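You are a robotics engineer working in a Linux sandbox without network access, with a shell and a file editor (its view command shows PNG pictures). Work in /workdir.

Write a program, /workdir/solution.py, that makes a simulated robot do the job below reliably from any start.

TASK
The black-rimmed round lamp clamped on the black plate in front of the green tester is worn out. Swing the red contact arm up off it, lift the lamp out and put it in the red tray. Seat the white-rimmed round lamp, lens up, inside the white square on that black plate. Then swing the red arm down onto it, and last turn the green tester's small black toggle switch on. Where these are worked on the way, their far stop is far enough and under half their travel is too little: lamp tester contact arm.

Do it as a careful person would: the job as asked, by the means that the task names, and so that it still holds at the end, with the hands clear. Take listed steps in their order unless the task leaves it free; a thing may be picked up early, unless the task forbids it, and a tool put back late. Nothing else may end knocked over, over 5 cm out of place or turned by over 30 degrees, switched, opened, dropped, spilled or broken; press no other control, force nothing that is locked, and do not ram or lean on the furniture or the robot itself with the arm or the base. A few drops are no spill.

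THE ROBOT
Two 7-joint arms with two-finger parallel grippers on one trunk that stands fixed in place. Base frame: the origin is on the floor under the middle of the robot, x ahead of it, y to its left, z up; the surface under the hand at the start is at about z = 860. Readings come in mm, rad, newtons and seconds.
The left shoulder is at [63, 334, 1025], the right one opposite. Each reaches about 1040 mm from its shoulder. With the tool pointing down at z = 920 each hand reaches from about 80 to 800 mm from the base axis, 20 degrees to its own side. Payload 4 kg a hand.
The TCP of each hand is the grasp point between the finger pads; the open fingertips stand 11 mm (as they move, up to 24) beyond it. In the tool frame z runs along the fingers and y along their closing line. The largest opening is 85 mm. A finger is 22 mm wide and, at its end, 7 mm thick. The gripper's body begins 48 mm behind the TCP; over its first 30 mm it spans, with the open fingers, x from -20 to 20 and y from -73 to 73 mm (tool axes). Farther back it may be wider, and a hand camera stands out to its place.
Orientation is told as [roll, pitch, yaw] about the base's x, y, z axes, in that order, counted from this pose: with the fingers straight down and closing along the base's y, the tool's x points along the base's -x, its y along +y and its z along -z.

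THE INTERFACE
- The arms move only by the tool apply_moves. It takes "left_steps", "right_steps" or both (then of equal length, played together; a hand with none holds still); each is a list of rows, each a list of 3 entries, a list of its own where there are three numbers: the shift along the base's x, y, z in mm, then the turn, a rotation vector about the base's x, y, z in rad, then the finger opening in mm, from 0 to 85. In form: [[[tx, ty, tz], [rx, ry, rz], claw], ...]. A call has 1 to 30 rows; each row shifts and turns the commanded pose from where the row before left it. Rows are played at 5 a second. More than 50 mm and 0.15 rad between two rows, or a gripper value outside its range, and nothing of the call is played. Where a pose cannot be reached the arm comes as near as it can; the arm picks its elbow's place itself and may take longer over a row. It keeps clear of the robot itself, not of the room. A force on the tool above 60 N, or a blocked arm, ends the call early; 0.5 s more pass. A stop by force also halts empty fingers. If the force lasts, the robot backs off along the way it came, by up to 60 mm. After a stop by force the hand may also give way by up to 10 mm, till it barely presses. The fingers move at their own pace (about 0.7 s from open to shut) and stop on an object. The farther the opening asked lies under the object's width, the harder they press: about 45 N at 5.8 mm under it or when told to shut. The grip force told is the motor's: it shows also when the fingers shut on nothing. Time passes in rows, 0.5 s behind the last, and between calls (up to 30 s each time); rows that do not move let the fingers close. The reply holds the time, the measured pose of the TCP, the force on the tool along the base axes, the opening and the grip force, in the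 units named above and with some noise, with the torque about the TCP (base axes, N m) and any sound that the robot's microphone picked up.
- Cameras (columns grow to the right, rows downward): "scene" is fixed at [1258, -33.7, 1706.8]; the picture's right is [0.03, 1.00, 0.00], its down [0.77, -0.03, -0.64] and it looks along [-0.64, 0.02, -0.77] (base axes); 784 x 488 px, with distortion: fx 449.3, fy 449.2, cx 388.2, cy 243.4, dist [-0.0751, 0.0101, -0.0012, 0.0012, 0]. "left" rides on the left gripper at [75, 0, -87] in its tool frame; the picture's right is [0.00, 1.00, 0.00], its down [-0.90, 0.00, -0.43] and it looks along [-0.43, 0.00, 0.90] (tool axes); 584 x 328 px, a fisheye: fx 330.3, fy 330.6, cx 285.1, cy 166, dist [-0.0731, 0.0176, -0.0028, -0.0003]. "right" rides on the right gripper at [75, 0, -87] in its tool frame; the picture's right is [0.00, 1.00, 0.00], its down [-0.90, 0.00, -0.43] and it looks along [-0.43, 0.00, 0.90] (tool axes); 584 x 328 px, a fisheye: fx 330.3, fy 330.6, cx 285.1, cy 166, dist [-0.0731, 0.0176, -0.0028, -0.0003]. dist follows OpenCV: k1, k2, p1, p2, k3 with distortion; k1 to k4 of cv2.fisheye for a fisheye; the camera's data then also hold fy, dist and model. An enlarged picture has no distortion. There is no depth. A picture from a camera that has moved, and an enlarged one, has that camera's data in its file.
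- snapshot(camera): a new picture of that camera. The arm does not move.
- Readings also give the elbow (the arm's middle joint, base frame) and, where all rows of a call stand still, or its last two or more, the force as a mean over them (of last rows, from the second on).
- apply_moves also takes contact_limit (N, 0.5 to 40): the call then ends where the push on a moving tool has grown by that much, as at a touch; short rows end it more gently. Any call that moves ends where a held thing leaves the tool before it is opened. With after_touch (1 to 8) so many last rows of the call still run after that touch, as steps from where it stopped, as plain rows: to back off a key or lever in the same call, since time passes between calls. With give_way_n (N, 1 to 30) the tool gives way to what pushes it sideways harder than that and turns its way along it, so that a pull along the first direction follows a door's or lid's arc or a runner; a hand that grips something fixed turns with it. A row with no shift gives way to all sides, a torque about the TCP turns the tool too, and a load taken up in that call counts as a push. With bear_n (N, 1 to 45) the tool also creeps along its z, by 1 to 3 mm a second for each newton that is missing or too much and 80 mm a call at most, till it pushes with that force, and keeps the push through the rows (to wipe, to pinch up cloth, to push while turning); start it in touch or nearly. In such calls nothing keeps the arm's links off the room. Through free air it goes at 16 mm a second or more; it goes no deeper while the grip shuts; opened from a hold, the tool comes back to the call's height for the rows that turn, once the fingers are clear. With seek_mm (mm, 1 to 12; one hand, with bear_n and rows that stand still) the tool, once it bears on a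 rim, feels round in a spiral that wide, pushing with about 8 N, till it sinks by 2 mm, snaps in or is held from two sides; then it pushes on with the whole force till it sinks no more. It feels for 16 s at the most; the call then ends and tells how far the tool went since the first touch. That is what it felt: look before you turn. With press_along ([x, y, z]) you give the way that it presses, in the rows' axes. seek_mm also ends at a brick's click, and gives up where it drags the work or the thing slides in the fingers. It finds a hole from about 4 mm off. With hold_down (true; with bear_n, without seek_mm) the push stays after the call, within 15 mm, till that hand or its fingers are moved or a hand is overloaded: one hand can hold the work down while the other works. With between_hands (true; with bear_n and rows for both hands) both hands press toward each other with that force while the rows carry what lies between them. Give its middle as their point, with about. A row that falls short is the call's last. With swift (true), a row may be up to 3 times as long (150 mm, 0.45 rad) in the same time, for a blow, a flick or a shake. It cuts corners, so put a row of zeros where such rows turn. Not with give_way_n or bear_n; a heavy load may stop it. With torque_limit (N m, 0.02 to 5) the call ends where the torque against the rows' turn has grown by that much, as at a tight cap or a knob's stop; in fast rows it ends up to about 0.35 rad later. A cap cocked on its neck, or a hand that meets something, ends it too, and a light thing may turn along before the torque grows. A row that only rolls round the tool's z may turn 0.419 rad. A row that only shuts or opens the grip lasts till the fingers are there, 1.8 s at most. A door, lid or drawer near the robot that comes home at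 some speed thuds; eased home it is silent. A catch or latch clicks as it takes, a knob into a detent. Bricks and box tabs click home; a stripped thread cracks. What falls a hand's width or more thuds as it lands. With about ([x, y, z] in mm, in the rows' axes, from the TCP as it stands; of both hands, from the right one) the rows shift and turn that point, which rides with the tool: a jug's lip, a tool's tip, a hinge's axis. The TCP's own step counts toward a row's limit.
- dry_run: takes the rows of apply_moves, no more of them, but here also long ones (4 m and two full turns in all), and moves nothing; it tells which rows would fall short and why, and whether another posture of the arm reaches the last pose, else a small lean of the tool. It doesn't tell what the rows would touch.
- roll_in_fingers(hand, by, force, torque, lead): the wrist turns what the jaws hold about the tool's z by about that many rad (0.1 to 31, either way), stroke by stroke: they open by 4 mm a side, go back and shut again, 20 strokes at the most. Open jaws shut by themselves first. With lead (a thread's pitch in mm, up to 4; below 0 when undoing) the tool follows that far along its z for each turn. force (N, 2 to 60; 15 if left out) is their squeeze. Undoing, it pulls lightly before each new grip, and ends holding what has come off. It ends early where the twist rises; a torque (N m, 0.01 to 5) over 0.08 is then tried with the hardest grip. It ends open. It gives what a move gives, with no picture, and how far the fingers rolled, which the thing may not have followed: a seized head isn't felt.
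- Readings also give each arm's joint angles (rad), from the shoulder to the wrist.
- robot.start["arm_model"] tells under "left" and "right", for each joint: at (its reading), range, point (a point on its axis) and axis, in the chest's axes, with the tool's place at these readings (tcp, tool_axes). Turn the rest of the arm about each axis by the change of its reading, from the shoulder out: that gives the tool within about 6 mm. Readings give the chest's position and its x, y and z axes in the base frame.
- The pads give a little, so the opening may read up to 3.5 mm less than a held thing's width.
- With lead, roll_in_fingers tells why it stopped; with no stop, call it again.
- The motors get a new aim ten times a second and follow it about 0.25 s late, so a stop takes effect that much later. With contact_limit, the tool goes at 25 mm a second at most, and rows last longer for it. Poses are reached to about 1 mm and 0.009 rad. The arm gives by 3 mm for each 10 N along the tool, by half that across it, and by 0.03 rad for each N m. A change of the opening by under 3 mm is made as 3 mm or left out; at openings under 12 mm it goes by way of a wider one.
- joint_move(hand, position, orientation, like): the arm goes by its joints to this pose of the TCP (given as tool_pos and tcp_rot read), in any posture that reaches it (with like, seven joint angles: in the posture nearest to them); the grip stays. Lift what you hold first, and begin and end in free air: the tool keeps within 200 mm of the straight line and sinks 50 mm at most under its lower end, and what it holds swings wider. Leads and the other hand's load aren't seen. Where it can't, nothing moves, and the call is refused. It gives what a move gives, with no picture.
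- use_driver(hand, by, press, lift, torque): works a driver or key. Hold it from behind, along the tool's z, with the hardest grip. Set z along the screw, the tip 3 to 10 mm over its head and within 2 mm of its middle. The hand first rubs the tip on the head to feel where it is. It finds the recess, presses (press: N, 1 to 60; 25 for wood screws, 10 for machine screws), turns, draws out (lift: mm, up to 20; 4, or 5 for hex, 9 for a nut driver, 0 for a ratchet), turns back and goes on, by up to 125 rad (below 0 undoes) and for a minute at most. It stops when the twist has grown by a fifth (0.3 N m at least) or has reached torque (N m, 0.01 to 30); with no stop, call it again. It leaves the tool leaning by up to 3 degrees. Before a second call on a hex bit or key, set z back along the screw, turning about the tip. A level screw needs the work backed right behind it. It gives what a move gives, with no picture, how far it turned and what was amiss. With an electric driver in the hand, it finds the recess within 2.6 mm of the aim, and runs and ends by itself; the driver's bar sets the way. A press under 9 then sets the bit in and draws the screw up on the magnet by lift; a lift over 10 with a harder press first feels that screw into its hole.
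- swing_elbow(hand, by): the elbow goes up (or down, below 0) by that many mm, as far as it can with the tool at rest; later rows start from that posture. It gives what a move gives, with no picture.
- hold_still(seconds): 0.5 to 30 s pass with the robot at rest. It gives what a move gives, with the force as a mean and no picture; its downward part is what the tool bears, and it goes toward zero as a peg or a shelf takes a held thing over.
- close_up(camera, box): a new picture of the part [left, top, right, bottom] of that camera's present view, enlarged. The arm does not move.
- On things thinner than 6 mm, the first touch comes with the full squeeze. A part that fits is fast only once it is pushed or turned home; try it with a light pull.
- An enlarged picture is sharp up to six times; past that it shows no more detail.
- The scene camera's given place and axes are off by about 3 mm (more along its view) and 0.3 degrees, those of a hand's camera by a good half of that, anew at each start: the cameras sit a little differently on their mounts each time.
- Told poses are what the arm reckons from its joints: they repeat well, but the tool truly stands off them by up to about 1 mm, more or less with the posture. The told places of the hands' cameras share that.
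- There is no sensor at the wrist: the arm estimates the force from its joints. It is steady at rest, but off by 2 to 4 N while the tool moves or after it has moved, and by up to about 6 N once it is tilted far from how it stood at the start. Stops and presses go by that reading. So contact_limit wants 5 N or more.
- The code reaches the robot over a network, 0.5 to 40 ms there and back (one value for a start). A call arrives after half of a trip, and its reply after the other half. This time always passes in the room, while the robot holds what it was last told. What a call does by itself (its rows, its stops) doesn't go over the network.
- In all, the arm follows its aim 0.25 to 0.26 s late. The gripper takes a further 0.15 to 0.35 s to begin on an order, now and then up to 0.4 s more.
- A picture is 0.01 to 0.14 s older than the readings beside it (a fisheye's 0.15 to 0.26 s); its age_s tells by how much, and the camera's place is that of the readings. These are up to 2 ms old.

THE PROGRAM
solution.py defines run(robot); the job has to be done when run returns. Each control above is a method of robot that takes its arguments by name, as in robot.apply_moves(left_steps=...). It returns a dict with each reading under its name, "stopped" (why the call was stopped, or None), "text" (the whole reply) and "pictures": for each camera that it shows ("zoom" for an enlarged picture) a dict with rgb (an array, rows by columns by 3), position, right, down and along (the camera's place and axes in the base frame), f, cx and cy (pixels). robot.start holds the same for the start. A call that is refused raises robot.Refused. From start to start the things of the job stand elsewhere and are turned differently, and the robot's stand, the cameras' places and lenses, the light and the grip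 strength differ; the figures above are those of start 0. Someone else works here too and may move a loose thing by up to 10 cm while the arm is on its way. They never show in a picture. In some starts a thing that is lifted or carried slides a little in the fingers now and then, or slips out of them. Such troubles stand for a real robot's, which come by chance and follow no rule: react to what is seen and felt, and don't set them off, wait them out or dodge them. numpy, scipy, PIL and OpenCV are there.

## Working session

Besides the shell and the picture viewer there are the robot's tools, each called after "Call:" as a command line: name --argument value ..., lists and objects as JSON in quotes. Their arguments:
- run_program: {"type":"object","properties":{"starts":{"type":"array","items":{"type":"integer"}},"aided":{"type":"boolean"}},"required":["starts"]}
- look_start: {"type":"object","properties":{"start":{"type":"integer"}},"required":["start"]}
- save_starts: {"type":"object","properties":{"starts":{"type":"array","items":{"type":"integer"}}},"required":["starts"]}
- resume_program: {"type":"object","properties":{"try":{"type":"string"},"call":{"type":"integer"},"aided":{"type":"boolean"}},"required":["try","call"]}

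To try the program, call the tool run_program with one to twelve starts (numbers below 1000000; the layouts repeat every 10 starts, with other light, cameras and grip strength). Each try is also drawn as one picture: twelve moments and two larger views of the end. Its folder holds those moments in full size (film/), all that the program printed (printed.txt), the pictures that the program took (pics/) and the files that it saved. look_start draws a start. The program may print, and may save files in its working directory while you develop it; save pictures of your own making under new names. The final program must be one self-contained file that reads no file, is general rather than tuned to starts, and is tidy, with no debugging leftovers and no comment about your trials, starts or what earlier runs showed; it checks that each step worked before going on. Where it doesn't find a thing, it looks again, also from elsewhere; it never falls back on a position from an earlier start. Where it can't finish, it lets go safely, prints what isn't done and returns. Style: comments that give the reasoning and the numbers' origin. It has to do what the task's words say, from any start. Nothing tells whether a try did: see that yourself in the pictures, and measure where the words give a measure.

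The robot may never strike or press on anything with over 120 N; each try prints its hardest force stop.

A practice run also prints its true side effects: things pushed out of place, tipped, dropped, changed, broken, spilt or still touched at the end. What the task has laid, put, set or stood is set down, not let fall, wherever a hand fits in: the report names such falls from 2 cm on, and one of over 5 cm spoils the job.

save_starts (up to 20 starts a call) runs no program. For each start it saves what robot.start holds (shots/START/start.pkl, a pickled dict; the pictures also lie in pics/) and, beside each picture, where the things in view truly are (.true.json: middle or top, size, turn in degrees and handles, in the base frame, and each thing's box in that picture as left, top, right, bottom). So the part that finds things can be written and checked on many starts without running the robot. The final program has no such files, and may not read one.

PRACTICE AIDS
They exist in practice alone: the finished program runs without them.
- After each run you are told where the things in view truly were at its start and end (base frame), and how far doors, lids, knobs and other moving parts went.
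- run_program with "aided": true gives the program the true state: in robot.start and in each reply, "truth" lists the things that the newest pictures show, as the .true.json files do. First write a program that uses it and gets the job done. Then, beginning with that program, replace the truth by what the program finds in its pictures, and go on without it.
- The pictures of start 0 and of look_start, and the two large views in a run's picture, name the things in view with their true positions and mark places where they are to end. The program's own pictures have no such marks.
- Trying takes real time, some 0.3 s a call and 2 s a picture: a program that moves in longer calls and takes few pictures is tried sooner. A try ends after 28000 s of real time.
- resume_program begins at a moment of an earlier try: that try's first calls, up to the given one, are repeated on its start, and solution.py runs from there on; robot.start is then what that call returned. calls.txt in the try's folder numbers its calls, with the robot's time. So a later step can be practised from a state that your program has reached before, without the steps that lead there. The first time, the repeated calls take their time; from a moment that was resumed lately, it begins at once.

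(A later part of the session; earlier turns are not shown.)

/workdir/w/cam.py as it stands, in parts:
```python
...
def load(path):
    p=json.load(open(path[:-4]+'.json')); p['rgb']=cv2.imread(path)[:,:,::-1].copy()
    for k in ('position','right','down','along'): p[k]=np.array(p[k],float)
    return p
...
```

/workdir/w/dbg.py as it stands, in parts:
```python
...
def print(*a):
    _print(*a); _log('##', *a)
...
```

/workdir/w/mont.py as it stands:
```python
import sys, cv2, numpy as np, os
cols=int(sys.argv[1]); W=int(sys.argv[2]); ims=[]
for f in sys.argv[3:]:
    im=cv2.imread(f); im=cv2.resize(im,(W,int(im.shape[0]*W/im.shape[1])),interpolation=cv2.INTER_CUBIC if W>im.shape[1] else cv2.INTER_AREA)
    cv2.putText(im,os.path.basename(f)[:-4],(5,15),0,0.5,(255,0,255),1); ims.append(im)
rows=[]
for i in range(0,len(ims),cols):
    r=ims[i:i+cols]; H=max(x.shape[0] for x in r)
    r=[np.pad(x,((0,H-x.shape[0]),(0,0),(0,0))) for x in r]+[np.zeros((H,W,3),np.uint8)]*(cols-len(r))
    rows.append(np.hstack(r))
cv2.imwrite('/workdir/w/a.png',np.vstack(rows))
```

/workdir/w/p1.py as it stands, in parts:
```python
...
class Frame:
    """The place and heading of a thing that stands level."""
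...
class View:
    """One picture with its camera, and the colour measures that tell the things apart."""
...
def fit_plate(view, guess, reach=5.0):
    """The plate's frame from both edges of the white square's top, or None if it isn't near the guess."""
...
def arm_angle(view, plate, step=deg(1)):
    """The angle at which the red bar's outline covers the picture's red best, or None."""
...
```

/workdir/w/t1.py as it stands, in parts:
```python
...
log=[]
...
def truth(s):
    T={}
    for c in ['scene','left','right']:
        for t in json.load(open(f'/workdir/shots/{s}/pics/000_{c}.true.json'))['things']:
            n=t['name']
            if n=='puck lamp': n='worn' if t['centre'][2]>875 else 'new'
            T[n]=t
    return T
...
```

```bash
cd /workdir/w; cat > t6.py <<'E'
from t1 import *
from cam import load
import glob
for d,s in (('010_start4',4),('010_start6',6),('010_start1',1),('010_start3',3),('010_start5',5)):
    fs=[f for f in sorted(glob.glob(f'/workdir/runs/{d}/pics/*right.png'))][2:6]
    for f in fs:
        v=S.View(load(f)); N=truth(s)['lamp tester nest']['top']; p=S.fit_plate(v,S.Frame(*N,0))
        a=p and S.arm_angle(v,p)
        print(f[14:],p and np.r_[p.origin-N,np.degrees(p.yaw)],a and round(np.degrees(a)),log); log.clear()
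E
python3 t6.py; head -14 ../runs/010_start6/log.txt | cut -c1-150; sed -n '8,30p' ../runs/010_start4/log.txt | cut -c1-150
python3 mont.py 2 700 $(ls ../runs/010_start4/pics/*right.png | sed -n '3,4p') $(ls ../runs/010_start6/pics/*right.png | sed -n '3p') $(ls ../runs/010_start6/pics/*scene.png | sed -n '2p')
```

```text
010_start4/pics/010_right.png [1.  0.4 0.2 0.1] 2 [0.96]
010_start4/pics/029_right.png [ 0.9  0.7 -0.2  0.1] 50 [1.0]
010_start4/pics/053_right.png [ 1.2  0.3 -0.   0.2] 89 [1.0]
010_start4/pics/063_right.png [1.  0.4 0.1 0.2] 89 [1.0]
010_start6/pics/011_right.png [ 2.9  1.8 -0.9  0.1] None [0.96]
010_start6/pics/015_right.png [ 3.   1.3 -0.9  0.1] None [0.96]
010_start6/pics/019_right.png [ 3.   1.3 -0.9  0.2] None [0.96]
010_start6/pics/023_right.png [ 3.   1.2 -1.   0.1] None [0.96]
010_start1/pics/011_right.png [ 2.1 -0.8 -3.1 -0. ] 3 [0.95]
010_start1/pics/030_right.png [ 2.4 -0.9 -2.7 -0. ] 89 [1.0]
010_start1/pics/113_right.png [ 2.3 -1.  -2.9 -0.1] 86 [1.0]
010_start1/pics/125_right.png [ 2.1 -0.8 -3.  -0.1] 2 [0.96]
010_start3/pics/010_right.png [ 2.2 -1.6  2.3 -0.4] 3 [0.96]
010_start3/pics/034_right.png [ 2.1 -1.5  2.1 -0.3] 89 [1.0]
010_start3/pics/117_right.png [ 1.9 -1.7  2.  -0.3] 89 [1.0]
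010_start3/pics/128_right.png [ 2.1 -1.3  2.2 -0.3] 2 [0.96]
010_start5/pics/010_right.png [-1.4  1.   0.8  0.1] 2 [0.96]
010_start5/pics/031_right.png [-1.2  1.   1.1 -0. ] 89 [1.0]
010_start5/pics/121_right.png [-1.6  1.   1.6 -0.1] 88 [1.0]
010_start5/pics/132_right.png [-1.5  0.9  1.5 -0. ] 0 [0.96]
1 carry_out>prepare>view snapshot {'camera': 'left'}
2 carry_out>prepare>park l [ 463.   304.2 1149.9] [-4.3  0. ] F [-0.4 -2.6  1. ] w 85.2 0.1   [0.063, 0.216, 0.003, 1.279, -0.002, 1.646, 0.016]
3 carry_out>prepare>view snapshot {'camera': 'right'}
4 carry_out>prepare>park r [ 462.8 -304.1 1150. ] [4.1 0. ] F [-1.2  1.4 -0.6] w 85.2 0.2   [0.08, 0.215, 0.023, 1.279, -0.002, 1.646, 0.014]
5 carry_out>prepare>search snapshot {'camera': 'scene'}
6 see_plate>look_at>settle>go r [ 528.7 -127.3 1030.7] [ 0.3 -0.2] F [-0.2 -0.5  0.3] w 85.2 0.0   
7 see_arm>see_plate>look_at>settle>rest r [ 528.4 -126.2 1030.5] [ 0.3 -0.2] F [-0.1 -0.3  0.5] w 85.2 0.0   
8 out>raise_arm>see_arm>see_plate>look_at>view snapshot {'camera': 'right'}
9 carry_out>raise_arm>see_arm>see_plate>search snapshot {'camera': 'scene'}
## Trying again: the plate was not where it had been seen.
10 see_plate>look_at>settle>go r [ 528.4 -126.3 1030.4] [ 0.3 -0.2] F [-0.1 -0.4  0.4] w 85.2 0.1   
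11 see_arm>see_plate>look_at>settle>rest r [ 528.4 -126.3 1030.4] [ 0.3 -0.2] F [-0.2 -0.3  0.5] w 85.2 0.1   
12 out>raise_arm>see_arm>see_plate>look_at>view snapshot {'camera': 'right'}
13 carry_out>raise_arm>see_arm>see_plate>search snapshot {'camera': 'scene'}
8 out>raise_arm>see_arm>see_plate>look_at>view snapshot {'camera': 'right'}
9 raise_arm>reach_in>settle>go r [ 515.6 -175.7  983.9] [-0.1  0.2] F [-1.5 -1.2  1.5] w 40.3 0.0   
10 carry_out>raise_arm>reach_in>settle>rest r [ 515.6 -175.7  983.8] [-0.1  0.2] F [-1.5 -1.2  1.4] w 40.3 0.0   
11 carry_out>raise_arm>reach_in>go r [ 515.2 -176.3  938.6] [-0.1  0.2] F [-2.2  1.2  3.2] w 40.3 0.0   
12 carry_out>raise_arm>rest r [ 515.7 -175.1  939.5] [-0.1  0.2] F [0.8 1.5 1.7] w 15.8 16.6   
13 carry_out>raise_arm r [ 474.3 -175.3  993.1] [-0.1  2.3] F [15.4  0.6 12. ] w 15.8 17.3   
14 carry_out>raise_arm>rest r [ 474.  -175.3  993.2] [-0.1  2.4] F [-0.8 -1.1  0.7] w 39.6 0.0   
15 carry_out>raise_arm>settle>go r [ 509.6 -175.7 1001.4] [-0.1  0.2] F [-1.7 -0.5  1.3] w 39.6 0.1   
16 carry_out>raise_arm>settle>rest r [ 509.2 -175.7 1001.4] [-0.1  0.3] F [-2.7 -0.2  1.8] w 39.6 0.1   
17 carry_out>raise_arm>rest r [ 509.2 -175.8 1001.4] [-0.1 -0.1] F [-2.7 -0.2 -0.1] w 0.0 33.9   
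18 carry_out>raise_arm>go r [ 459.9 -176.  1001.6] [-0.1 -0.1] F [-0.6 -0.8  0.5] w 0.0 34.0   
19 carry_out>raise_arm>go r [ 508.8 -176.2 1001. ] [-0.1 -0.2] F [-2.3 -1.1  0.3] w 0.0 33.6   
20 see_plate>look_at>rise>go r [ 509.1 -175.6 1030. ] [-0.1  0.3] F [-1.   0.2 -0.6] w 85.0 0.2   
21 see_plate>look_at>settle>go r [ 540.6 -176.  1029.8] [-0.1  0.1] F [-1.8 -2.2  0.3] w 85.0 0.0   
22 see_arm>see_plate>look_at>settle>rest r [ 540.2 -175.7 1029.7] [-0.1  0.3] F [-1.2 -1.8 -0.4] w 85.0 0.0   
23 out>raise_arm>see_arm>see_plate>look_at>view snapshot {'camera': 'right'}
24 raise_arm>reach_in>settle>go r [ 494.8 -176.1 1016.4] [-0.   0.3] F [-3.8 -0.3  2.1] w 40.3 0.0   
25 carry_out>raise_arm>reach_in>settle>rest r [ 494.8 -176.1 1016.3] [-0.   0.3] F [-3.9 -0.3  2. ] w 40.3 0.0   
26 raise_arm>reach_in>settle>go r [ 494.9 -174.1 1016.7] [ 0.4 -0.4] F [-0.5  0.1  1.4] w 40.3 0.0   
27 carry_out>raise_arm>reach_in>settle>rest r [ 494.9 -173.9 1016.7] [ 0.3 -0.2] F [-1.   0.4  1.7] w 40.3 0.1   
28 carry_out>raise_arm>reach_in>go r [ 495.1 -173.9  971.7] [ 0.3 -0.2] F [-0.8 -0.5  0.5] w 40.3 0.2   
29 carry_out>raise_arm>rest r [ 495.  -175.   971.2] [ 0.2 -0.2] F [-1.  -2.2  2. ] w 15.8 26.1   
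30 carry_out>raise_arm r [ 471.4 -174.9  985. ] [0.  1.3] F [ 9.9 -2.3  1.5] w 15.8 26.5   
```

View /workdir/w/a.png

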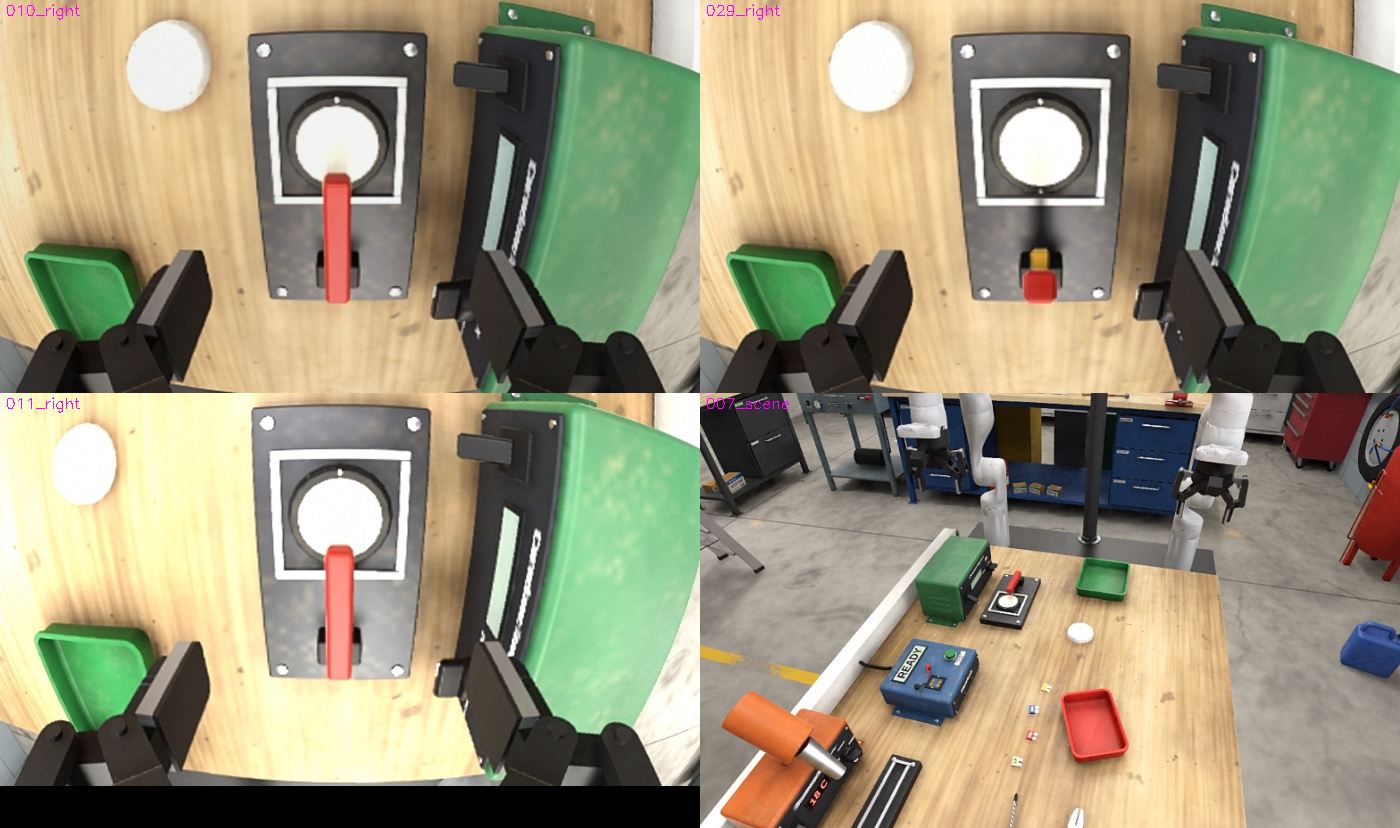

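```bash
cd /workdir; wc -l w/p1.py w/p2.py w/p3.py w/dbg.py; cat w/mk.sh; cat w/p1.py
```

```text
  373 w/p1.py
  159 w/p2.py
  360 w/p3.py
   32 w/dbg.py
  924 total
cd /workdir/w; cat p1.py p2.py p3.py $1 > ../solution.py; python3 -m py_compile ../solution.py
"""Swaps the worn lamp on the green tester's plate for the new one and switches the tester on.

The scene camera tells roughly where things are; the hand cameras then fit each thing's outline.
The hand on the tester's side works the contact arm and the toggle. The other hand moves the lamps,
leaning 40 degrees: so it passes beside the raised arm and reaches a tray that is too far away for
an upright tool. Lengths are mm, angles rad, forces N.
"""
from collections import namedtuple

import cv2
import numpy as np
from scipy.optimize import least_squares
from scipy.spatial.transform import Rotation

deg = np.radians
UP = np.array([0.0, 0.0, 1.0])

BENCH_Z = 860.0                           # about, as the task tells; measured once the plate is found
TRAVEL_Z = BENCH_Z + 170                  # the tester and the raised arm are 130 high, fingertips 24
SEARCH_AREA = (200, -650, 1200, 650)      # x and y limits of what the hands can reach

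# The sizes of the things, measured in pictures and by touch. The plate's frame has its origin on
# the plate in the middle of the white square, x from the hinge toward it and y away from the tester.
PLATE = (-130.0, -55.0, 70.0, 55.0)
PLATE_HEIGHT = 18.0
SQUARE_INNER, SQUARE_OUTER, SQUARE_HEIGHT = 36.0, 42.0, 6.0     # half widths; it is a raised fence
HINGE = np.array([-90.0, 0.0, 32.0])
BAR = ((-7.0, 78.0), (-7.5, 7.5), (-5.0, 7.0))                  # along, across, thick; from the hinge
ARM_DOWN, ARM_UP = deg(2), deg(90)                              # its stops, above the level
TOGGLE_END = np.array([50.0, -62.0, 37.0])                      # its lower edge when off
TOGGLE_TRAVEL = 24.0                                            # of that edge, upward
DISPLAY = (-42.0, 12.0), -90.0, (51.0, 59.0)                    # x, y, z of its line of text
LAMP_RADIUS, LENS_RADIUS, LAMP_HEIGHT = 32.3, 25.1, 11.0
LAMP_SHOULDER = 4.5                                             # above this the rim draws in
TRAY_OUTER, TRAY_INNER = np.array([73.0, 53.0]), np.array([66.0, 46.0])     # half sizes at the rim
TRAY_HEIGHT, TRAY_FLOOR = 30.0, 4.0

Lamp = namedtuple("Lamp", "name worn")
WORN, NEW = Lamp("black-rimmed lamp", True), Lamp("white-rimmed lamp", False)


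class Unfinished(Exception):
    """The job cannot go on."""


class Setback(Exception):
    """A step went wrong and may be tried again."""


# ---------------------------------------------------------------------------------------- geometry

def wrap(angle):
    return (angle + np.pi) % (2 * np.pi) - np.pi


def level(heading):
    """The level unit vector of a heading."""
    return np.array([np.cos(heading), np.sin(heading), 0.0])


def tool_axes(heading, lean=0.0):
    """Tool axes (columns): the camera stands out toward `heading` and the fingers lean that way.

    So the camera is on the upper side and the fingers close level, across the heading.
    """
    x = np.cos(lean) * level(heading) + np.sin(lean) * UP
    z = np.sin(lean) * level(heading) - np.cos(lean) * UP
    return np.column_stack([x, np.cross(z, x), z])


class Frame:
    """The place and heading of a thing that stands level."""

    def __init__(self, x, y, z, yaw):
        self.origin, self.yaw = np.array([x, y, z], float), yaw
        self.axes = np.column_stack([level(yaw), level(yaw + np.pi / 2), UP])

    def to_base(self, points):
        return self.origin + np.asarray(points, float) @ self.axes.T

    def from_base(self, points):
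        return (np.asarray(points, float) - self.origin) @ self.axes


def edge(start, end, count):
    """Points along a straight edge, and its direction at each."""
    start, end = np.array(start, float), np.array(end, float)
    way = (end - start) / np.linalg.norm(end - start)
    return np.linspace(start, end, count), np.tile(way, (count, 1))


def join(edges):
    return np.vstack([e[0] for e in edges]), np.vstack([e[1] for e in edges])


def rectangle(half_x, half_y, corner, count):
    """The four sides, short of the corners, running clockwise as seen from above."""
    x, y = half_x - corner, half_y - corner
    return join([edge((half_x, y, 0), (half_x, -y, 0), count),
                 edge((x, -half_y, 0), (-x, -half_y, 0), count),
                 edge((-half_x, -y, 0), (-half_x, y, 0), count),
                 edge((-x, half_y, 0), (x, half_y, 0), count)])


def circle(radius, count=72):
    """A circle, running clockwise as seen from above."""
    out = np.array([level(a) for a in np.arange(count) * 2 * np.pi / count])
    return radius * out, np.cross(out, UP)


def silhouette(outline, eye, foot, top):
    """Lifts a wall's outline to where it is seen against its background.

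    That is its foot where the wall faces the eye and its top where it faces away.
    """
    points, ways = outline
    faces_eye = np.sum((eye - points) * np.cross(UP, ways), axis=1) > 0
    return points + np.outer(np.where(faces_eye, foot, top), UP), ways


# ------------------------------------------------------------------------------------------ vision

class View:
    """One picture with its camera, and the colour measures that tell the things apart."""

    def __init__(self, picture, shift=0.0):
        self.camera = picture
        self.eye = np.array(picture["position"], float) + shift
        self.axes = np.column_stack([picture[k] for k in ("right", "down", "along")])
        self.rgb = picture["rgb"].astype(np.float32)
        r, g, b = np.moveaxis(self.rgb, 2, 0)
        self.bright = self.rgb.max(axis=2)
        self.pale = self.rgb.min(axis=2)                  # white, but not the yellowish wood
        self.white = 2 * self.pale - self.bright          # the same, more so for white in shade
        # Green is under 0.4 of red on the tray and the arm, and over 0.7 of it on the wood.
        self.red = 255 * np.clip((0.75 - (np.maximum(g, b) + 12) / (r + 1)) / 0.4, 0, 1)

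    def project(self, points):
        """Pixels of base points, by OpenCV's lens models; far outside for those out of view."""
        local = (np.asarray(points, float) - self.eye) @ self.axes
        depth = np.maximum(local[..., 2], 1e-3)
        x, y = local[..., 0] / depth, local[..., 1] / depth
        r2, k = x * x + y * y, self.camera["dist"]
        if self.camera.get("model") == "fisheye":
            r = np.sqrt(r2) + 1e-9
            t = np.arctan(r)
            scale = t / r * np.polyval([k[3], k[2], k[1], k[0], 1], t * t)
            x, y = x * scale, y * scale
        else:
            q = np.minimum(r2, 2.0)       # beyond the picture's corner the polynomial folds back
            scale = np.polyval([k[4], k[1], k[0], 1], q)
            x, y = (x * scale + 2 * k[2] * x * y + k[3] * (q + 2 * x * x),
                    y * scale + 2 * k[3] * x * y + k[2] * (q + 2 * y * y))
        pixels = np.stack([self.camera["cx"] + self.camera["f"] * x,
                           self.camera["cy"] + self.camera["fy"] * y], axis=-1)
        return np.where(local[..., 2:] > 1, np.clip(pixels, -1e4, 1e4), -1e4)

    @staticmethod
    def sample(image, pixels, outside=0.0):
        u, v = np.moveaxis(pixels.astype(np.float32), -1, 0)
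        return cv2.remap(image, u, v, cv2.INTER_LINEAR, borderValue=float(outside))

    def match(self, image, z, area, pattern, size, yaws=(0.0,), count=3):
        """The best places (x, y, yaw) of a pattern in the image as seen from above on the plane z.

        pattern(x, y) gives the expected shade, or NaN where it doesn't matter, within +-size.
        Normalised correlation makes the score independent of light and colour cast.
        """
        cell = 2.0
        x, y = np.meshgrid(np.arange(area[0], area[2], cell), np.arange(area[1], area[3], cell))
        pixels = self.project(np.stack([x, y, np.full_like(x, z)], axis=-1))
        top = self.sample(image, pixels, np.median(image))
        px, py = np.meshgrid(*[np.arange(-size, size + 1, cell)] * 2)
        best, best_yaw = np.full(top.shape, -1.0), np.zeros(top.shape)
        for yaw in yaws:
            c, s = np.cos(yaw), np.sin(yaw)
            shade = pattern(c * px + s * py, c * py - s * px)
            weight = (np.isfinite(shade) / np.isfinite(shade).sum()).astype(np.float32)
            kernel = np.nan_to_num((shade - np.nanmean(shade)) / np.nanstd(shade)) * weight
            variance = cv2.filter2D(top * top, -1, weight) - cv2.filter2D(top, -1, weight) ** 2
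            # 15 grey levels of added spread keep faint grain from scoring.
            score = cv2.filter2D(top, -1, kernel.astype(np.float32)) / np.sqrt(abs(variance) + 15 ** 2)
            best_yaw[score > best] = yaw
            best = np.maximum(best, score)
        places = []
        for _ in range(count):
            at = np.unravel_index(best.argmax(), best.shape)
            if best[at] < 0.35:
                break
            places.append((x[at], y[at], best_yaw[at]))
            best[np.hypot(x - x[at], y - y[at]) < 30] = -1
        return places

    def fit(self, image, outline, start, spread, reach):
        """Moves an outline onto the image's edges, looking up to `reach` pixels to each side.

        outline(values) gives points and directions, with the lighter side to the right of them in
        the picture. `spread` is how well the start values are known. Returns the values and the
        share of the outline that lies within a pixel or so of an edge.
        """
        image = cv2.GaussianBlur(image, (0, 0), 0.8)
        # One more unknown: blur and glare shift all edges alike, by a few tenths of a pixel.
        start, spread = np.r_[start, 0.0], np.r_[spread, 0.3]
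        values = start
        for span in (reach, reach / 2, min(reach / 2, 3), 2):
            points, ways = outline(values[:-1])
            pixels = self.project(points)
            along = self.project(points + 0.5 * ways) - pixels
            along /= np.linalg.norm(along, axis=1, keepdims=True) + 1e-9
            darker = np.column_stack([along[:, 1], -along[:, 0]])
            steps = np.arange(-span - 1, span + 1.1, 0.25)
            lines = pixels[:, None] + steps[None, :, None] * darker[:, None]
            profile = sum(self.sample(image, lines + k * along[:, None], np.nan) for k in (-1, 0, 1)) / 3
            fall = np.nan_to_num(profile[:, :-8] - profile[:, 8:])      # over two pixels
            at = fall.argmax(axis=1)
            found = (fall.max(axis=1) > 12) & (at > 0) & (at < fall.shape[1] - 1)
            edges = pixels + steps[4:-4][at, None] * darker

            def misses(v):
                return np.sum((self.project(outline(v[:-1])[0]) - edges) * darker, axis=1)[found] + v[-1]

            values = least_squares(lambda v: np.r_[misses(v), (v - start) / spread], values,
                                   loss="cauchy", f_scale=span / 4, x_scale=spread).x
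        return values[:-1], np.sum(abs(misses(values)) < 1.2) / len(points)

    def pixels_across(self, length, place):
        """How many pixels a length covers at that place."""
        return length * self.camera["f"] / np.linalg.norm(place - self.eye)


def around(place, radius):
    return place[0] - radius, place[1] - radius, place[0] + radius, place[1] + radius


def camera_error(view, tcp, axes):
    """By how much a hand camera stands off its told place (tool axes), or None.

    The wide open pads are 85 mm apart and end 11 mm beyond the TCP; wherever they seem to be
    instead is the camera's error. With their rounded corners they look 19.4 mm wide, not 22.
    """
    edges = []
    for side in (1, -1):
        for start, end, count in (((-9.7, 42.5, 6), (-9.7, 42.5, -18), 12),
                                  ((6, 42.5, 10.7), (-6, 42.5, 10.7), 10),
                                  ((9.7, 48, 10.7), (9.7, 44, 10.7), 6)):
            points, ways = edge(start, end, count)
            edges.append((points * [1, side, 1], ways * [side, 1, side]))
    points, ways = join(edges)
    seen, share = view.fit(view.bright, lambda v: (tcp + (points + v) @ axes.T, ways @ axes.T),
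                           [0, 0, 0], [3, 3, 3], 14)
    return -seen if share > 0.8 else None


def fit_plate(view, guess, reach=5.0):
    """The plate's frame from both edges of the white square's top, or None if it isn't near the guess."""
    inner = rectangle(SQUARE_INNER, SQUARE_INNER, 3, 12)
    points, ways = join([rectangle(SQUARE_OUTER, SQUARE_OUTER, 3, 12), (inner[0], -inner[1])])

    def outline(v):
        frame = Frame(*v)
        return frame.to_base(points + SQUARE_HEIGHT * UP), ways @ frame.axes.T

    values, share = view.fit(view.bright, outline, [*guess.origin, guess.yaw], [10, 10, 4, 0.1],
                             max(3.0, view.pixels_across(reach, guess.origin)))
    return Frame(*values) if share > 0.5 else None


def find_plate(view, area=SEARCH_AREA):
    """Looks for a white square on black; the red arm then tells which way it is turned."""
    def pattern(x, y):
        ring = np.maximum(abs(x), abs(y))
        ignored = (ring > PLATE[3]) | (np.hypot(x, y) < LAMP_RADIUS)
        return np.where(ignored, np.nan, 1.0 * ((ring > SQUARE_INNER) & (ring <= SQUARE_OUTER)))

    z = BENCH_Z + PLATE_HEIGHT
    for x, y, yaw in view.match(view.pale, z + SQUARE_HEIGHT, area, pattern, 80, deg(np.arange(0, 90, 5))):
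        square = fit_plate(view, Frame(x, y, z, yaw))
        if square is None:
            continue
        for quarter in range(4):
            plate = Frame(*square.origin, wrap(square.yaw + quarter * np.pi / 2))
            if arm_angle(view, plate, deg(6)) is not None:
                return plate
    return None


def arm_angle(view, plate, step=deg(1)):
    """The angle at which the red bar's outline covers the picture's red best, or None."""
    corners = np.array([(a, b, c) for a in BAR[0] for b in BAR[1] for c in BAR[2]])
    red, overlap = view.red / 255, {}
    for angle in np.arange(deg(-4), deg(97), step):
        turned = Rotation.from_rotvec([0, -angle, 0]).apply(corners)
        hull = cv2.convexHull(view.project(plate.to_base(HINGE + turned)).astype(np.float32))
        mask = np.zeros(red.shape, np.uint8)
        cv2.fillConvexPoly(mask, np.round(hull * 16).astype(np.int32), 255, cv2.LINE_AA, 4)
        overlap[angle] = mask / 255
    swept = cv2.dilate(sum(overlap.values()), np.ones((9, 9))) > 0
    scores = {a: np.minimum(m, red)[swept].sum() / (np.maximum(m, red)[swept].sum() + 1)
              for a, m in overlap.items()}
    angle = max(scores, key=scores.get)
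    return angle if scores[angle] > 0.45 else None


def display_shows_text(view, plate):
    """Whether the tester is on: its display is blank when off and shows dark figures when on."""
    x, z = np.meshgrid(np.linspace(*DISPLAY[0], 60), np.linspace(*DISPLAY[2], 9))
    spots = plate.to_base(np.stack([x, np.full_like(x, DISPLAY[1]), z], axis=-1))
    dark, light = np.percentile(view.sample(view.bright, view.project(spots)), [10, 90])
    return dark < 0.75 * light


def fit_lamp(view, lamp, guess, reach=5.0):
    """The middle of a lamp's underside, or None if it isn't near the guess.

    The worn lamp shows best by its lens in the black rim, the new one by its whole outline.
    Their known diameter gives the height.
    """
    if lamp.worn:
        image, (points, ways) = view.pale, circle(LENS_RADIUS)
        points = points + LAMP_HEIGHT * UP
    else:
        image = view.white
        points, ways = silhouette(circle(LAMP_RADIUS), view.eye - guess, 1, LAMP_SHOULDER)
    foot, share = view.fit(image, lambda v: (v + points, ways), guess, [10, 10, 5],
                           max(3.0, view.pixels_across(reach, guess)))
    middle, rim = (np.median(view.sample(view.pale, view.project(foot + circle(r)[0] + 10 * UP)[None]))
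                   for r in (12, 28.5))
    right_rim = (rim < 0.6 * middle) == lamp.worn
    right_size = abs(foot[2] - guess[2]) < 25       # a disc of another size fits at another height
    return foot if share > 0.45 and right_rim and right_size and middle > np.median(view.pale) else None


def find_lamp(view, lamp, z, area=SEARCH_AREA):
    """Looks for a white disc, of the lens's size in a black rim or of the whole lamp's size."""
    inside, outside = (LENS_RADIUS, LAMP_RADIUS) if lamp.worn else (LAMP_RADIUS, 48)

    def pattern(x, y):
        return np.where(np.hypot(x, y) > outside, np.nan, 1.0 * (np.hypot(x, y) < inside))

    image = view.pale if lamp.worn else view.white
    for x, y, _ in view.match(image, z + LAMP_SHOULDER, area, pattern, 48, count=5):
        foot = fit_lamp(view, lamp, np.array([x, y, z]))
        if foot is not None:
            return foot
    return None


def fit_tray(view, guess, reach=8.0):
    """The red tray's frame (origin on the bench), or None if it isn't near the guess."""
    # The rim overhangs by 3 mm, so low down a wall only shows from well outside.
    points, ways = rectangle(*TRAY_OUTER, 16, 20)
    points, ways = silhouette((points, ways), guess.from_base(view.eye), TRAY_HEIGHT - 4, TRAY_HEIGHT)

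    def outline(v):
        frame = Frame(v[0], v[1], guess.origin[2], v[2])
        return frame.to_base(points), ways @ frame.axes.T

    values, share = view.fit(view.red, outline, [*guess.origin[:2], guess.yaw], [15, 15, 0.2],
                             max(3.0, view.pixels_across(reach, guess.origin)))
    return Frame(values[0], values[1], guess.origin[2], values[2]) if share > 0.3 else None


def find_tray(view, z, area=SEARCH_AREA):
    """Looks for a red rectangle of the tray's size."""
    def pattern(x, y):
        outside = np.maximum(abs(x) - TRAY_OUTER[0], abs(y) - TRAY_OUTER[1])
        return np.where(outside > 20, np.nan, 1.0 * (outside < 0))

    for x, y, yaw in view.match(view.red, z + TRAY_HEIGHT, area, pattern, 120, deg(np.arange(0, 180, 5))):
        tray = fit_tray(view, Frame(x, y, z, yaw))
        if tray is not None:
            return tray
    return None
```

```bash
cd /workdir; cat w/p2.py; cat w/dbg.py
```

```text
def clutter(view, foot):
    """Level offsets from a lamp to the spots near it that are not bare bench.

    The bench is light and yellowish; the things on it are black, red, green or blue.
    """
    x, y = np.meshgrid(*[np.arange(-110.0, 111.0, 3.0)] * 2)
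    offsets = np.stack([x, y, np.zeros_like(x)], axis=-1)
    odd = ((view.bright < 0.45 * np.median(view.bright)) | (view.red > 128)
           | (view.bright > 1.15 * view.rgb[..., 0]))
    top = view.sample(odd.astype(np.uint8), view.project(foot + offsets + LAMP_HEIGHT * UP))
    top = cv2.morphologyEx(top, cv2.MORPH_OPEN, np.ones((3, 3)))        # drops the wood's knots
    return offsets[(top > 0) & (np.hypot(x, y) > LAMP_RADIUS + 3)]


# ------------------------------------------------------------------------------------------ motion

SHOULDER = np.array([63.0, 334.0, 1025.0])      # the left one
WRIST_BEHIND, WRIST_REACH = 309.0, 720.0        # from the arm's model; stretched out it is 735
CAMERA = np.array([75.0, 0.0, -87.0])           # a hand camera's place and view, in tool axes
CAMERA_VIEW = np.array([-0.43, 0.0, 0.90])
WIDE_OPEN = 85.0
HELD_WIDTHS = (57.0, 68.0)                      # the lamp is 66 mm wide, and the pads give by 3.5
TOUCH = 6.0                                     # the force reading wanders by up to 4 N in motion


class Hand:
    """One arm, with its latest readings and the pose that its next rows will start from."""

    def __init__(self, robot, name):
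        self.robot, self.name, self.reply = robot, name, robot.start
        self.side = 1 if name == "right" else -1
        self.shoulder = SHOULDER * [1, -self.side, 1]
        self.aim, self.aim_axes = self.position, self.axes
        self.opening = WIDE_OPEN
        self.holds_lamp = False
        self.camera_shift = None

    @property
    def position(self):
        return np.array(self.reply[self.name + "_tool_pos"], float)

    @property
    def axes(self):
        turn = Rotation.from_euler("xyz", self.reply[self.name + "_tcp_rot"])
        return turn.as_matrix() @ np.diag([-1.0, 1.0, -1.0])

    @property
    def width(self):
        return self.reply[self.name + "_grip_width"]

    def outward(self, place):
        """The heading from the shoulder to a place; there the last joint is in mid-range."""
        return np.arctan2(place[1] - self.shoulder[1], place[0] - self.shoulder[0])

    def reaches(self, position, axes):
        return np.linalg.norm(position - WRIST_BEHIND * axes[:, 2] - self.shoulder) < WRIST_REACH

    def turn_to(self, axes):
        """The angle by which the tool is off these axes."""
        return Rotation.from_matrix(axes @ self.axes.T).magnitude()

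    def play(self, rows, **options):
        """Plays rows (shift, turn) at the present opening; True if the call was stopped."""
        steps = [[list(map(float, shift)), list(map(float, turn)), float(self.opening)] for shift, turn in rows]
        self.reply = self.robot.apply_moves(**{self.name + "_steps": steps}, **options)
        for shift, turn in rows:
            self.aim = self.aim + shift
            self.aim_axes = Rotation.from_rotvec(turn).as_matrix() @ self.aim_axes
        stopped = bool(self.reply["stopped"])
        if stopped or "out of reach" in self.reply["text"]:
            # The next rows start where the tool got to. A load alone tilts it by up to 0.04 rad.
            self.aim = self.position
            if self.turn_to(self.aim_axes) > 0.05:
                self.aim_axes = self.axes
        if self.holds_lamp:
            if stopped:     # empty fingers need a moment to close
                self.reply = self.robot.hold_still(seconds=0.5)
            if self.width < HELD_WIDTHS[0]:
                self.holds_lamp = False
                raise Setback("the lamp slipped out of the fingers")
        return stopped

    def follow(self, path, axes=None, step=40.0, touch=None):
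        """Goes along a path, turning to `axes` on its first leg. True if a touch ended it."""
        rows, last = [], self.aim
        turn = np.zeros(3) if axes is None else Rotation.from_matrix(axes @ self.aim_axes.T).as_rotvec()
        for point in path:
            count = int(max(np.linalg.norm(point - last) / step, np.linalg.norm(turn) / 0.13)) + 1
            rows += [((point - last) / count, turn / count)] * count
            last, turn = point, np.zeros(3)
        options = {"contact_limit": touch} if touch else {}
        for first in range(0, len(rows), 30):
            if self.play(rows[first:first + 30], **options):
                if not touch:
                    raise Setback(f"the {self.name} hand was stopped on its way")
                return True
        return False

    def go(self, position, axes=None, step=40.0, touch=None):
        return self.follow([position], axes, step, touch)

    def rest(self, opening=None):
        """Stands still: long enough for the fingers to get there and for a picture to be current."""
        self.opening = self.opening if opening is None else opening
        self.play([(np.zeros(3), np.zeros(3))] * 2)

    def settle(self, position, axes, step=40.0):
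        """Goes to a pose in free air and makes sure by the readings that the tool is there."""
        for _ in range(2):
            self.go(position, axes, step)
            self.rest()
            if np.linalg.norm(self.position - position) < 1.0 and self.turn_to(axes) < 0.012:
                return
            self.aim, self.aim_axes = self.position, self.axes
        if np.linalg.norm(self.position - position) > 4.0 or self.turn_to(axes) > 0.05:
            raise Setback(f"the {self.name} hand does not reach {np.round(position)}")

    def rise(self):
        """Draws back along the fingers, as it came, up to the travel height."""
        missing = TRAVEL_Z - self.aim[2]
        if missing > 2:
            self.go(self.aim + missing * self.aim_axes[:, 2] / self.aim_axes[2, 2])

    def park(self):
        """Waits on its own side, clear of the other arm and of the scene camera's view."""
        self.opening = WIDE_OPEN
        self.rise()
        position = self.shoulder + [400, self.side * 30, 125]
        outward = self.outward(position)
        # Going by the joints also brings the elbow back over the shoulder, far from all stops.
        try:
            self.reply = self.robot.joint_move(
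                hand=self.name, position=position.tolist(), orientation=[0.0, 0.0, float(wrap(outward + np.pi))],
                like=[float(self.side * outward), 0.2, 0.0, 1.3, 0.0, 1.6, 0.0])
            self.aim, self.aim_axes = self.position, self.axes
        except self.robot.Refused:
            self.go(position, tool_axes(outward))

    def view(self):
        """A new picture; the first one with wide open fingers also gives the camera's error."""
        picture = self.robot.snapshot(camera=self.name)["pictures"][self.name]
        if self.camera_shift is None and self.width > WIDE_OPEN - 0.5:
            self.camera_shift = camera_error(View(picture), self.position, self.axes)
        return View(picture, 0.0 if self.camera_shift is None else self.axes @ self.camera_shift)

    def look_at(self, place, axes):
        """Takes a picture from the travel height, with the place in its middle."""
        self.opening = WIDE_OPEN
        self.rise()
        way, tcp_from_camera = axes @ CAMERA_VIEW, -axes @ CAMERA
        distance = (place[2] + tcp_from_camera[2] - TRAVEL_Z) / way[2]
        position = place - distance * way + tcp_from_camera
        for _ in range(12):     # the picture still shows a place that is 120 mm farther out
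            if not self.reaches(position, axes):
                position = position - 10 * level(self.outward(position))
        self.settle(position, axes)
        return self.view()


# ---- development only
np.set_printoptions(precision=1, suppress=True, linewidth=220)
import inspect as _i
_f = open('log.txt', 'w')
_print = print
def _log(*a):
    _print(*a, file=_f, flush=True)
def print(*a):
    _print(*a); _log('##', *a)
class _Spy:
    def __init__(s, robot):
        s.r = robot; s.start = robot.start; s.Refused = robot.Refused; s.n = 0
    def __getattr__(s, name):
        f = getattr(s.r, name)
        def call(**kw):
            who = '>'.join(fr.function for fr in _i.stack()[1:7][::-1] if fr.function not in ('play','follow','run','_run','<module>','<listcomp>'))[-44:]
            r = f(**kw); s.n += 1
            n = 'left' if 'left_steps' in kw else 'right' if 'right_steps' in kw else kw.get('hand')
            if n:
                R = Rotation.from_euler('xyz', r[n+'_tcp_rot']).as_matrix() @ np.diag([-1., 1, -1])
                att = np.degrees([wrap(np.arctan2(R[1,1], R[0,1]) + np.pi/2), np.arctan2(R[2,0], -R[2,2])])
                extra = [l[:230] for l in r['text'].split('\n') if l and not l.startswith(('t:','left_','right_','chest','stopped')) and 'joints allow' not in l]
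                _log(s.n, who, n[0], np.array(r[n+'_tool_pos']), att, 'F', np.array(r[n+'_wrist_force']), 'w', r[n+'_grip_width'], r[n+'_grasp_force'], ('STOP '+r['stopped'][11:75]) if r['stopped'] else '', extra or '', r[n+'_joint angles'] if name=='joint_move' else '')
            else:
                _log(s.n, who, name, kw)
            return r
        return call
_run = run
def run(robot):
    _run(_Spy(robot))
```

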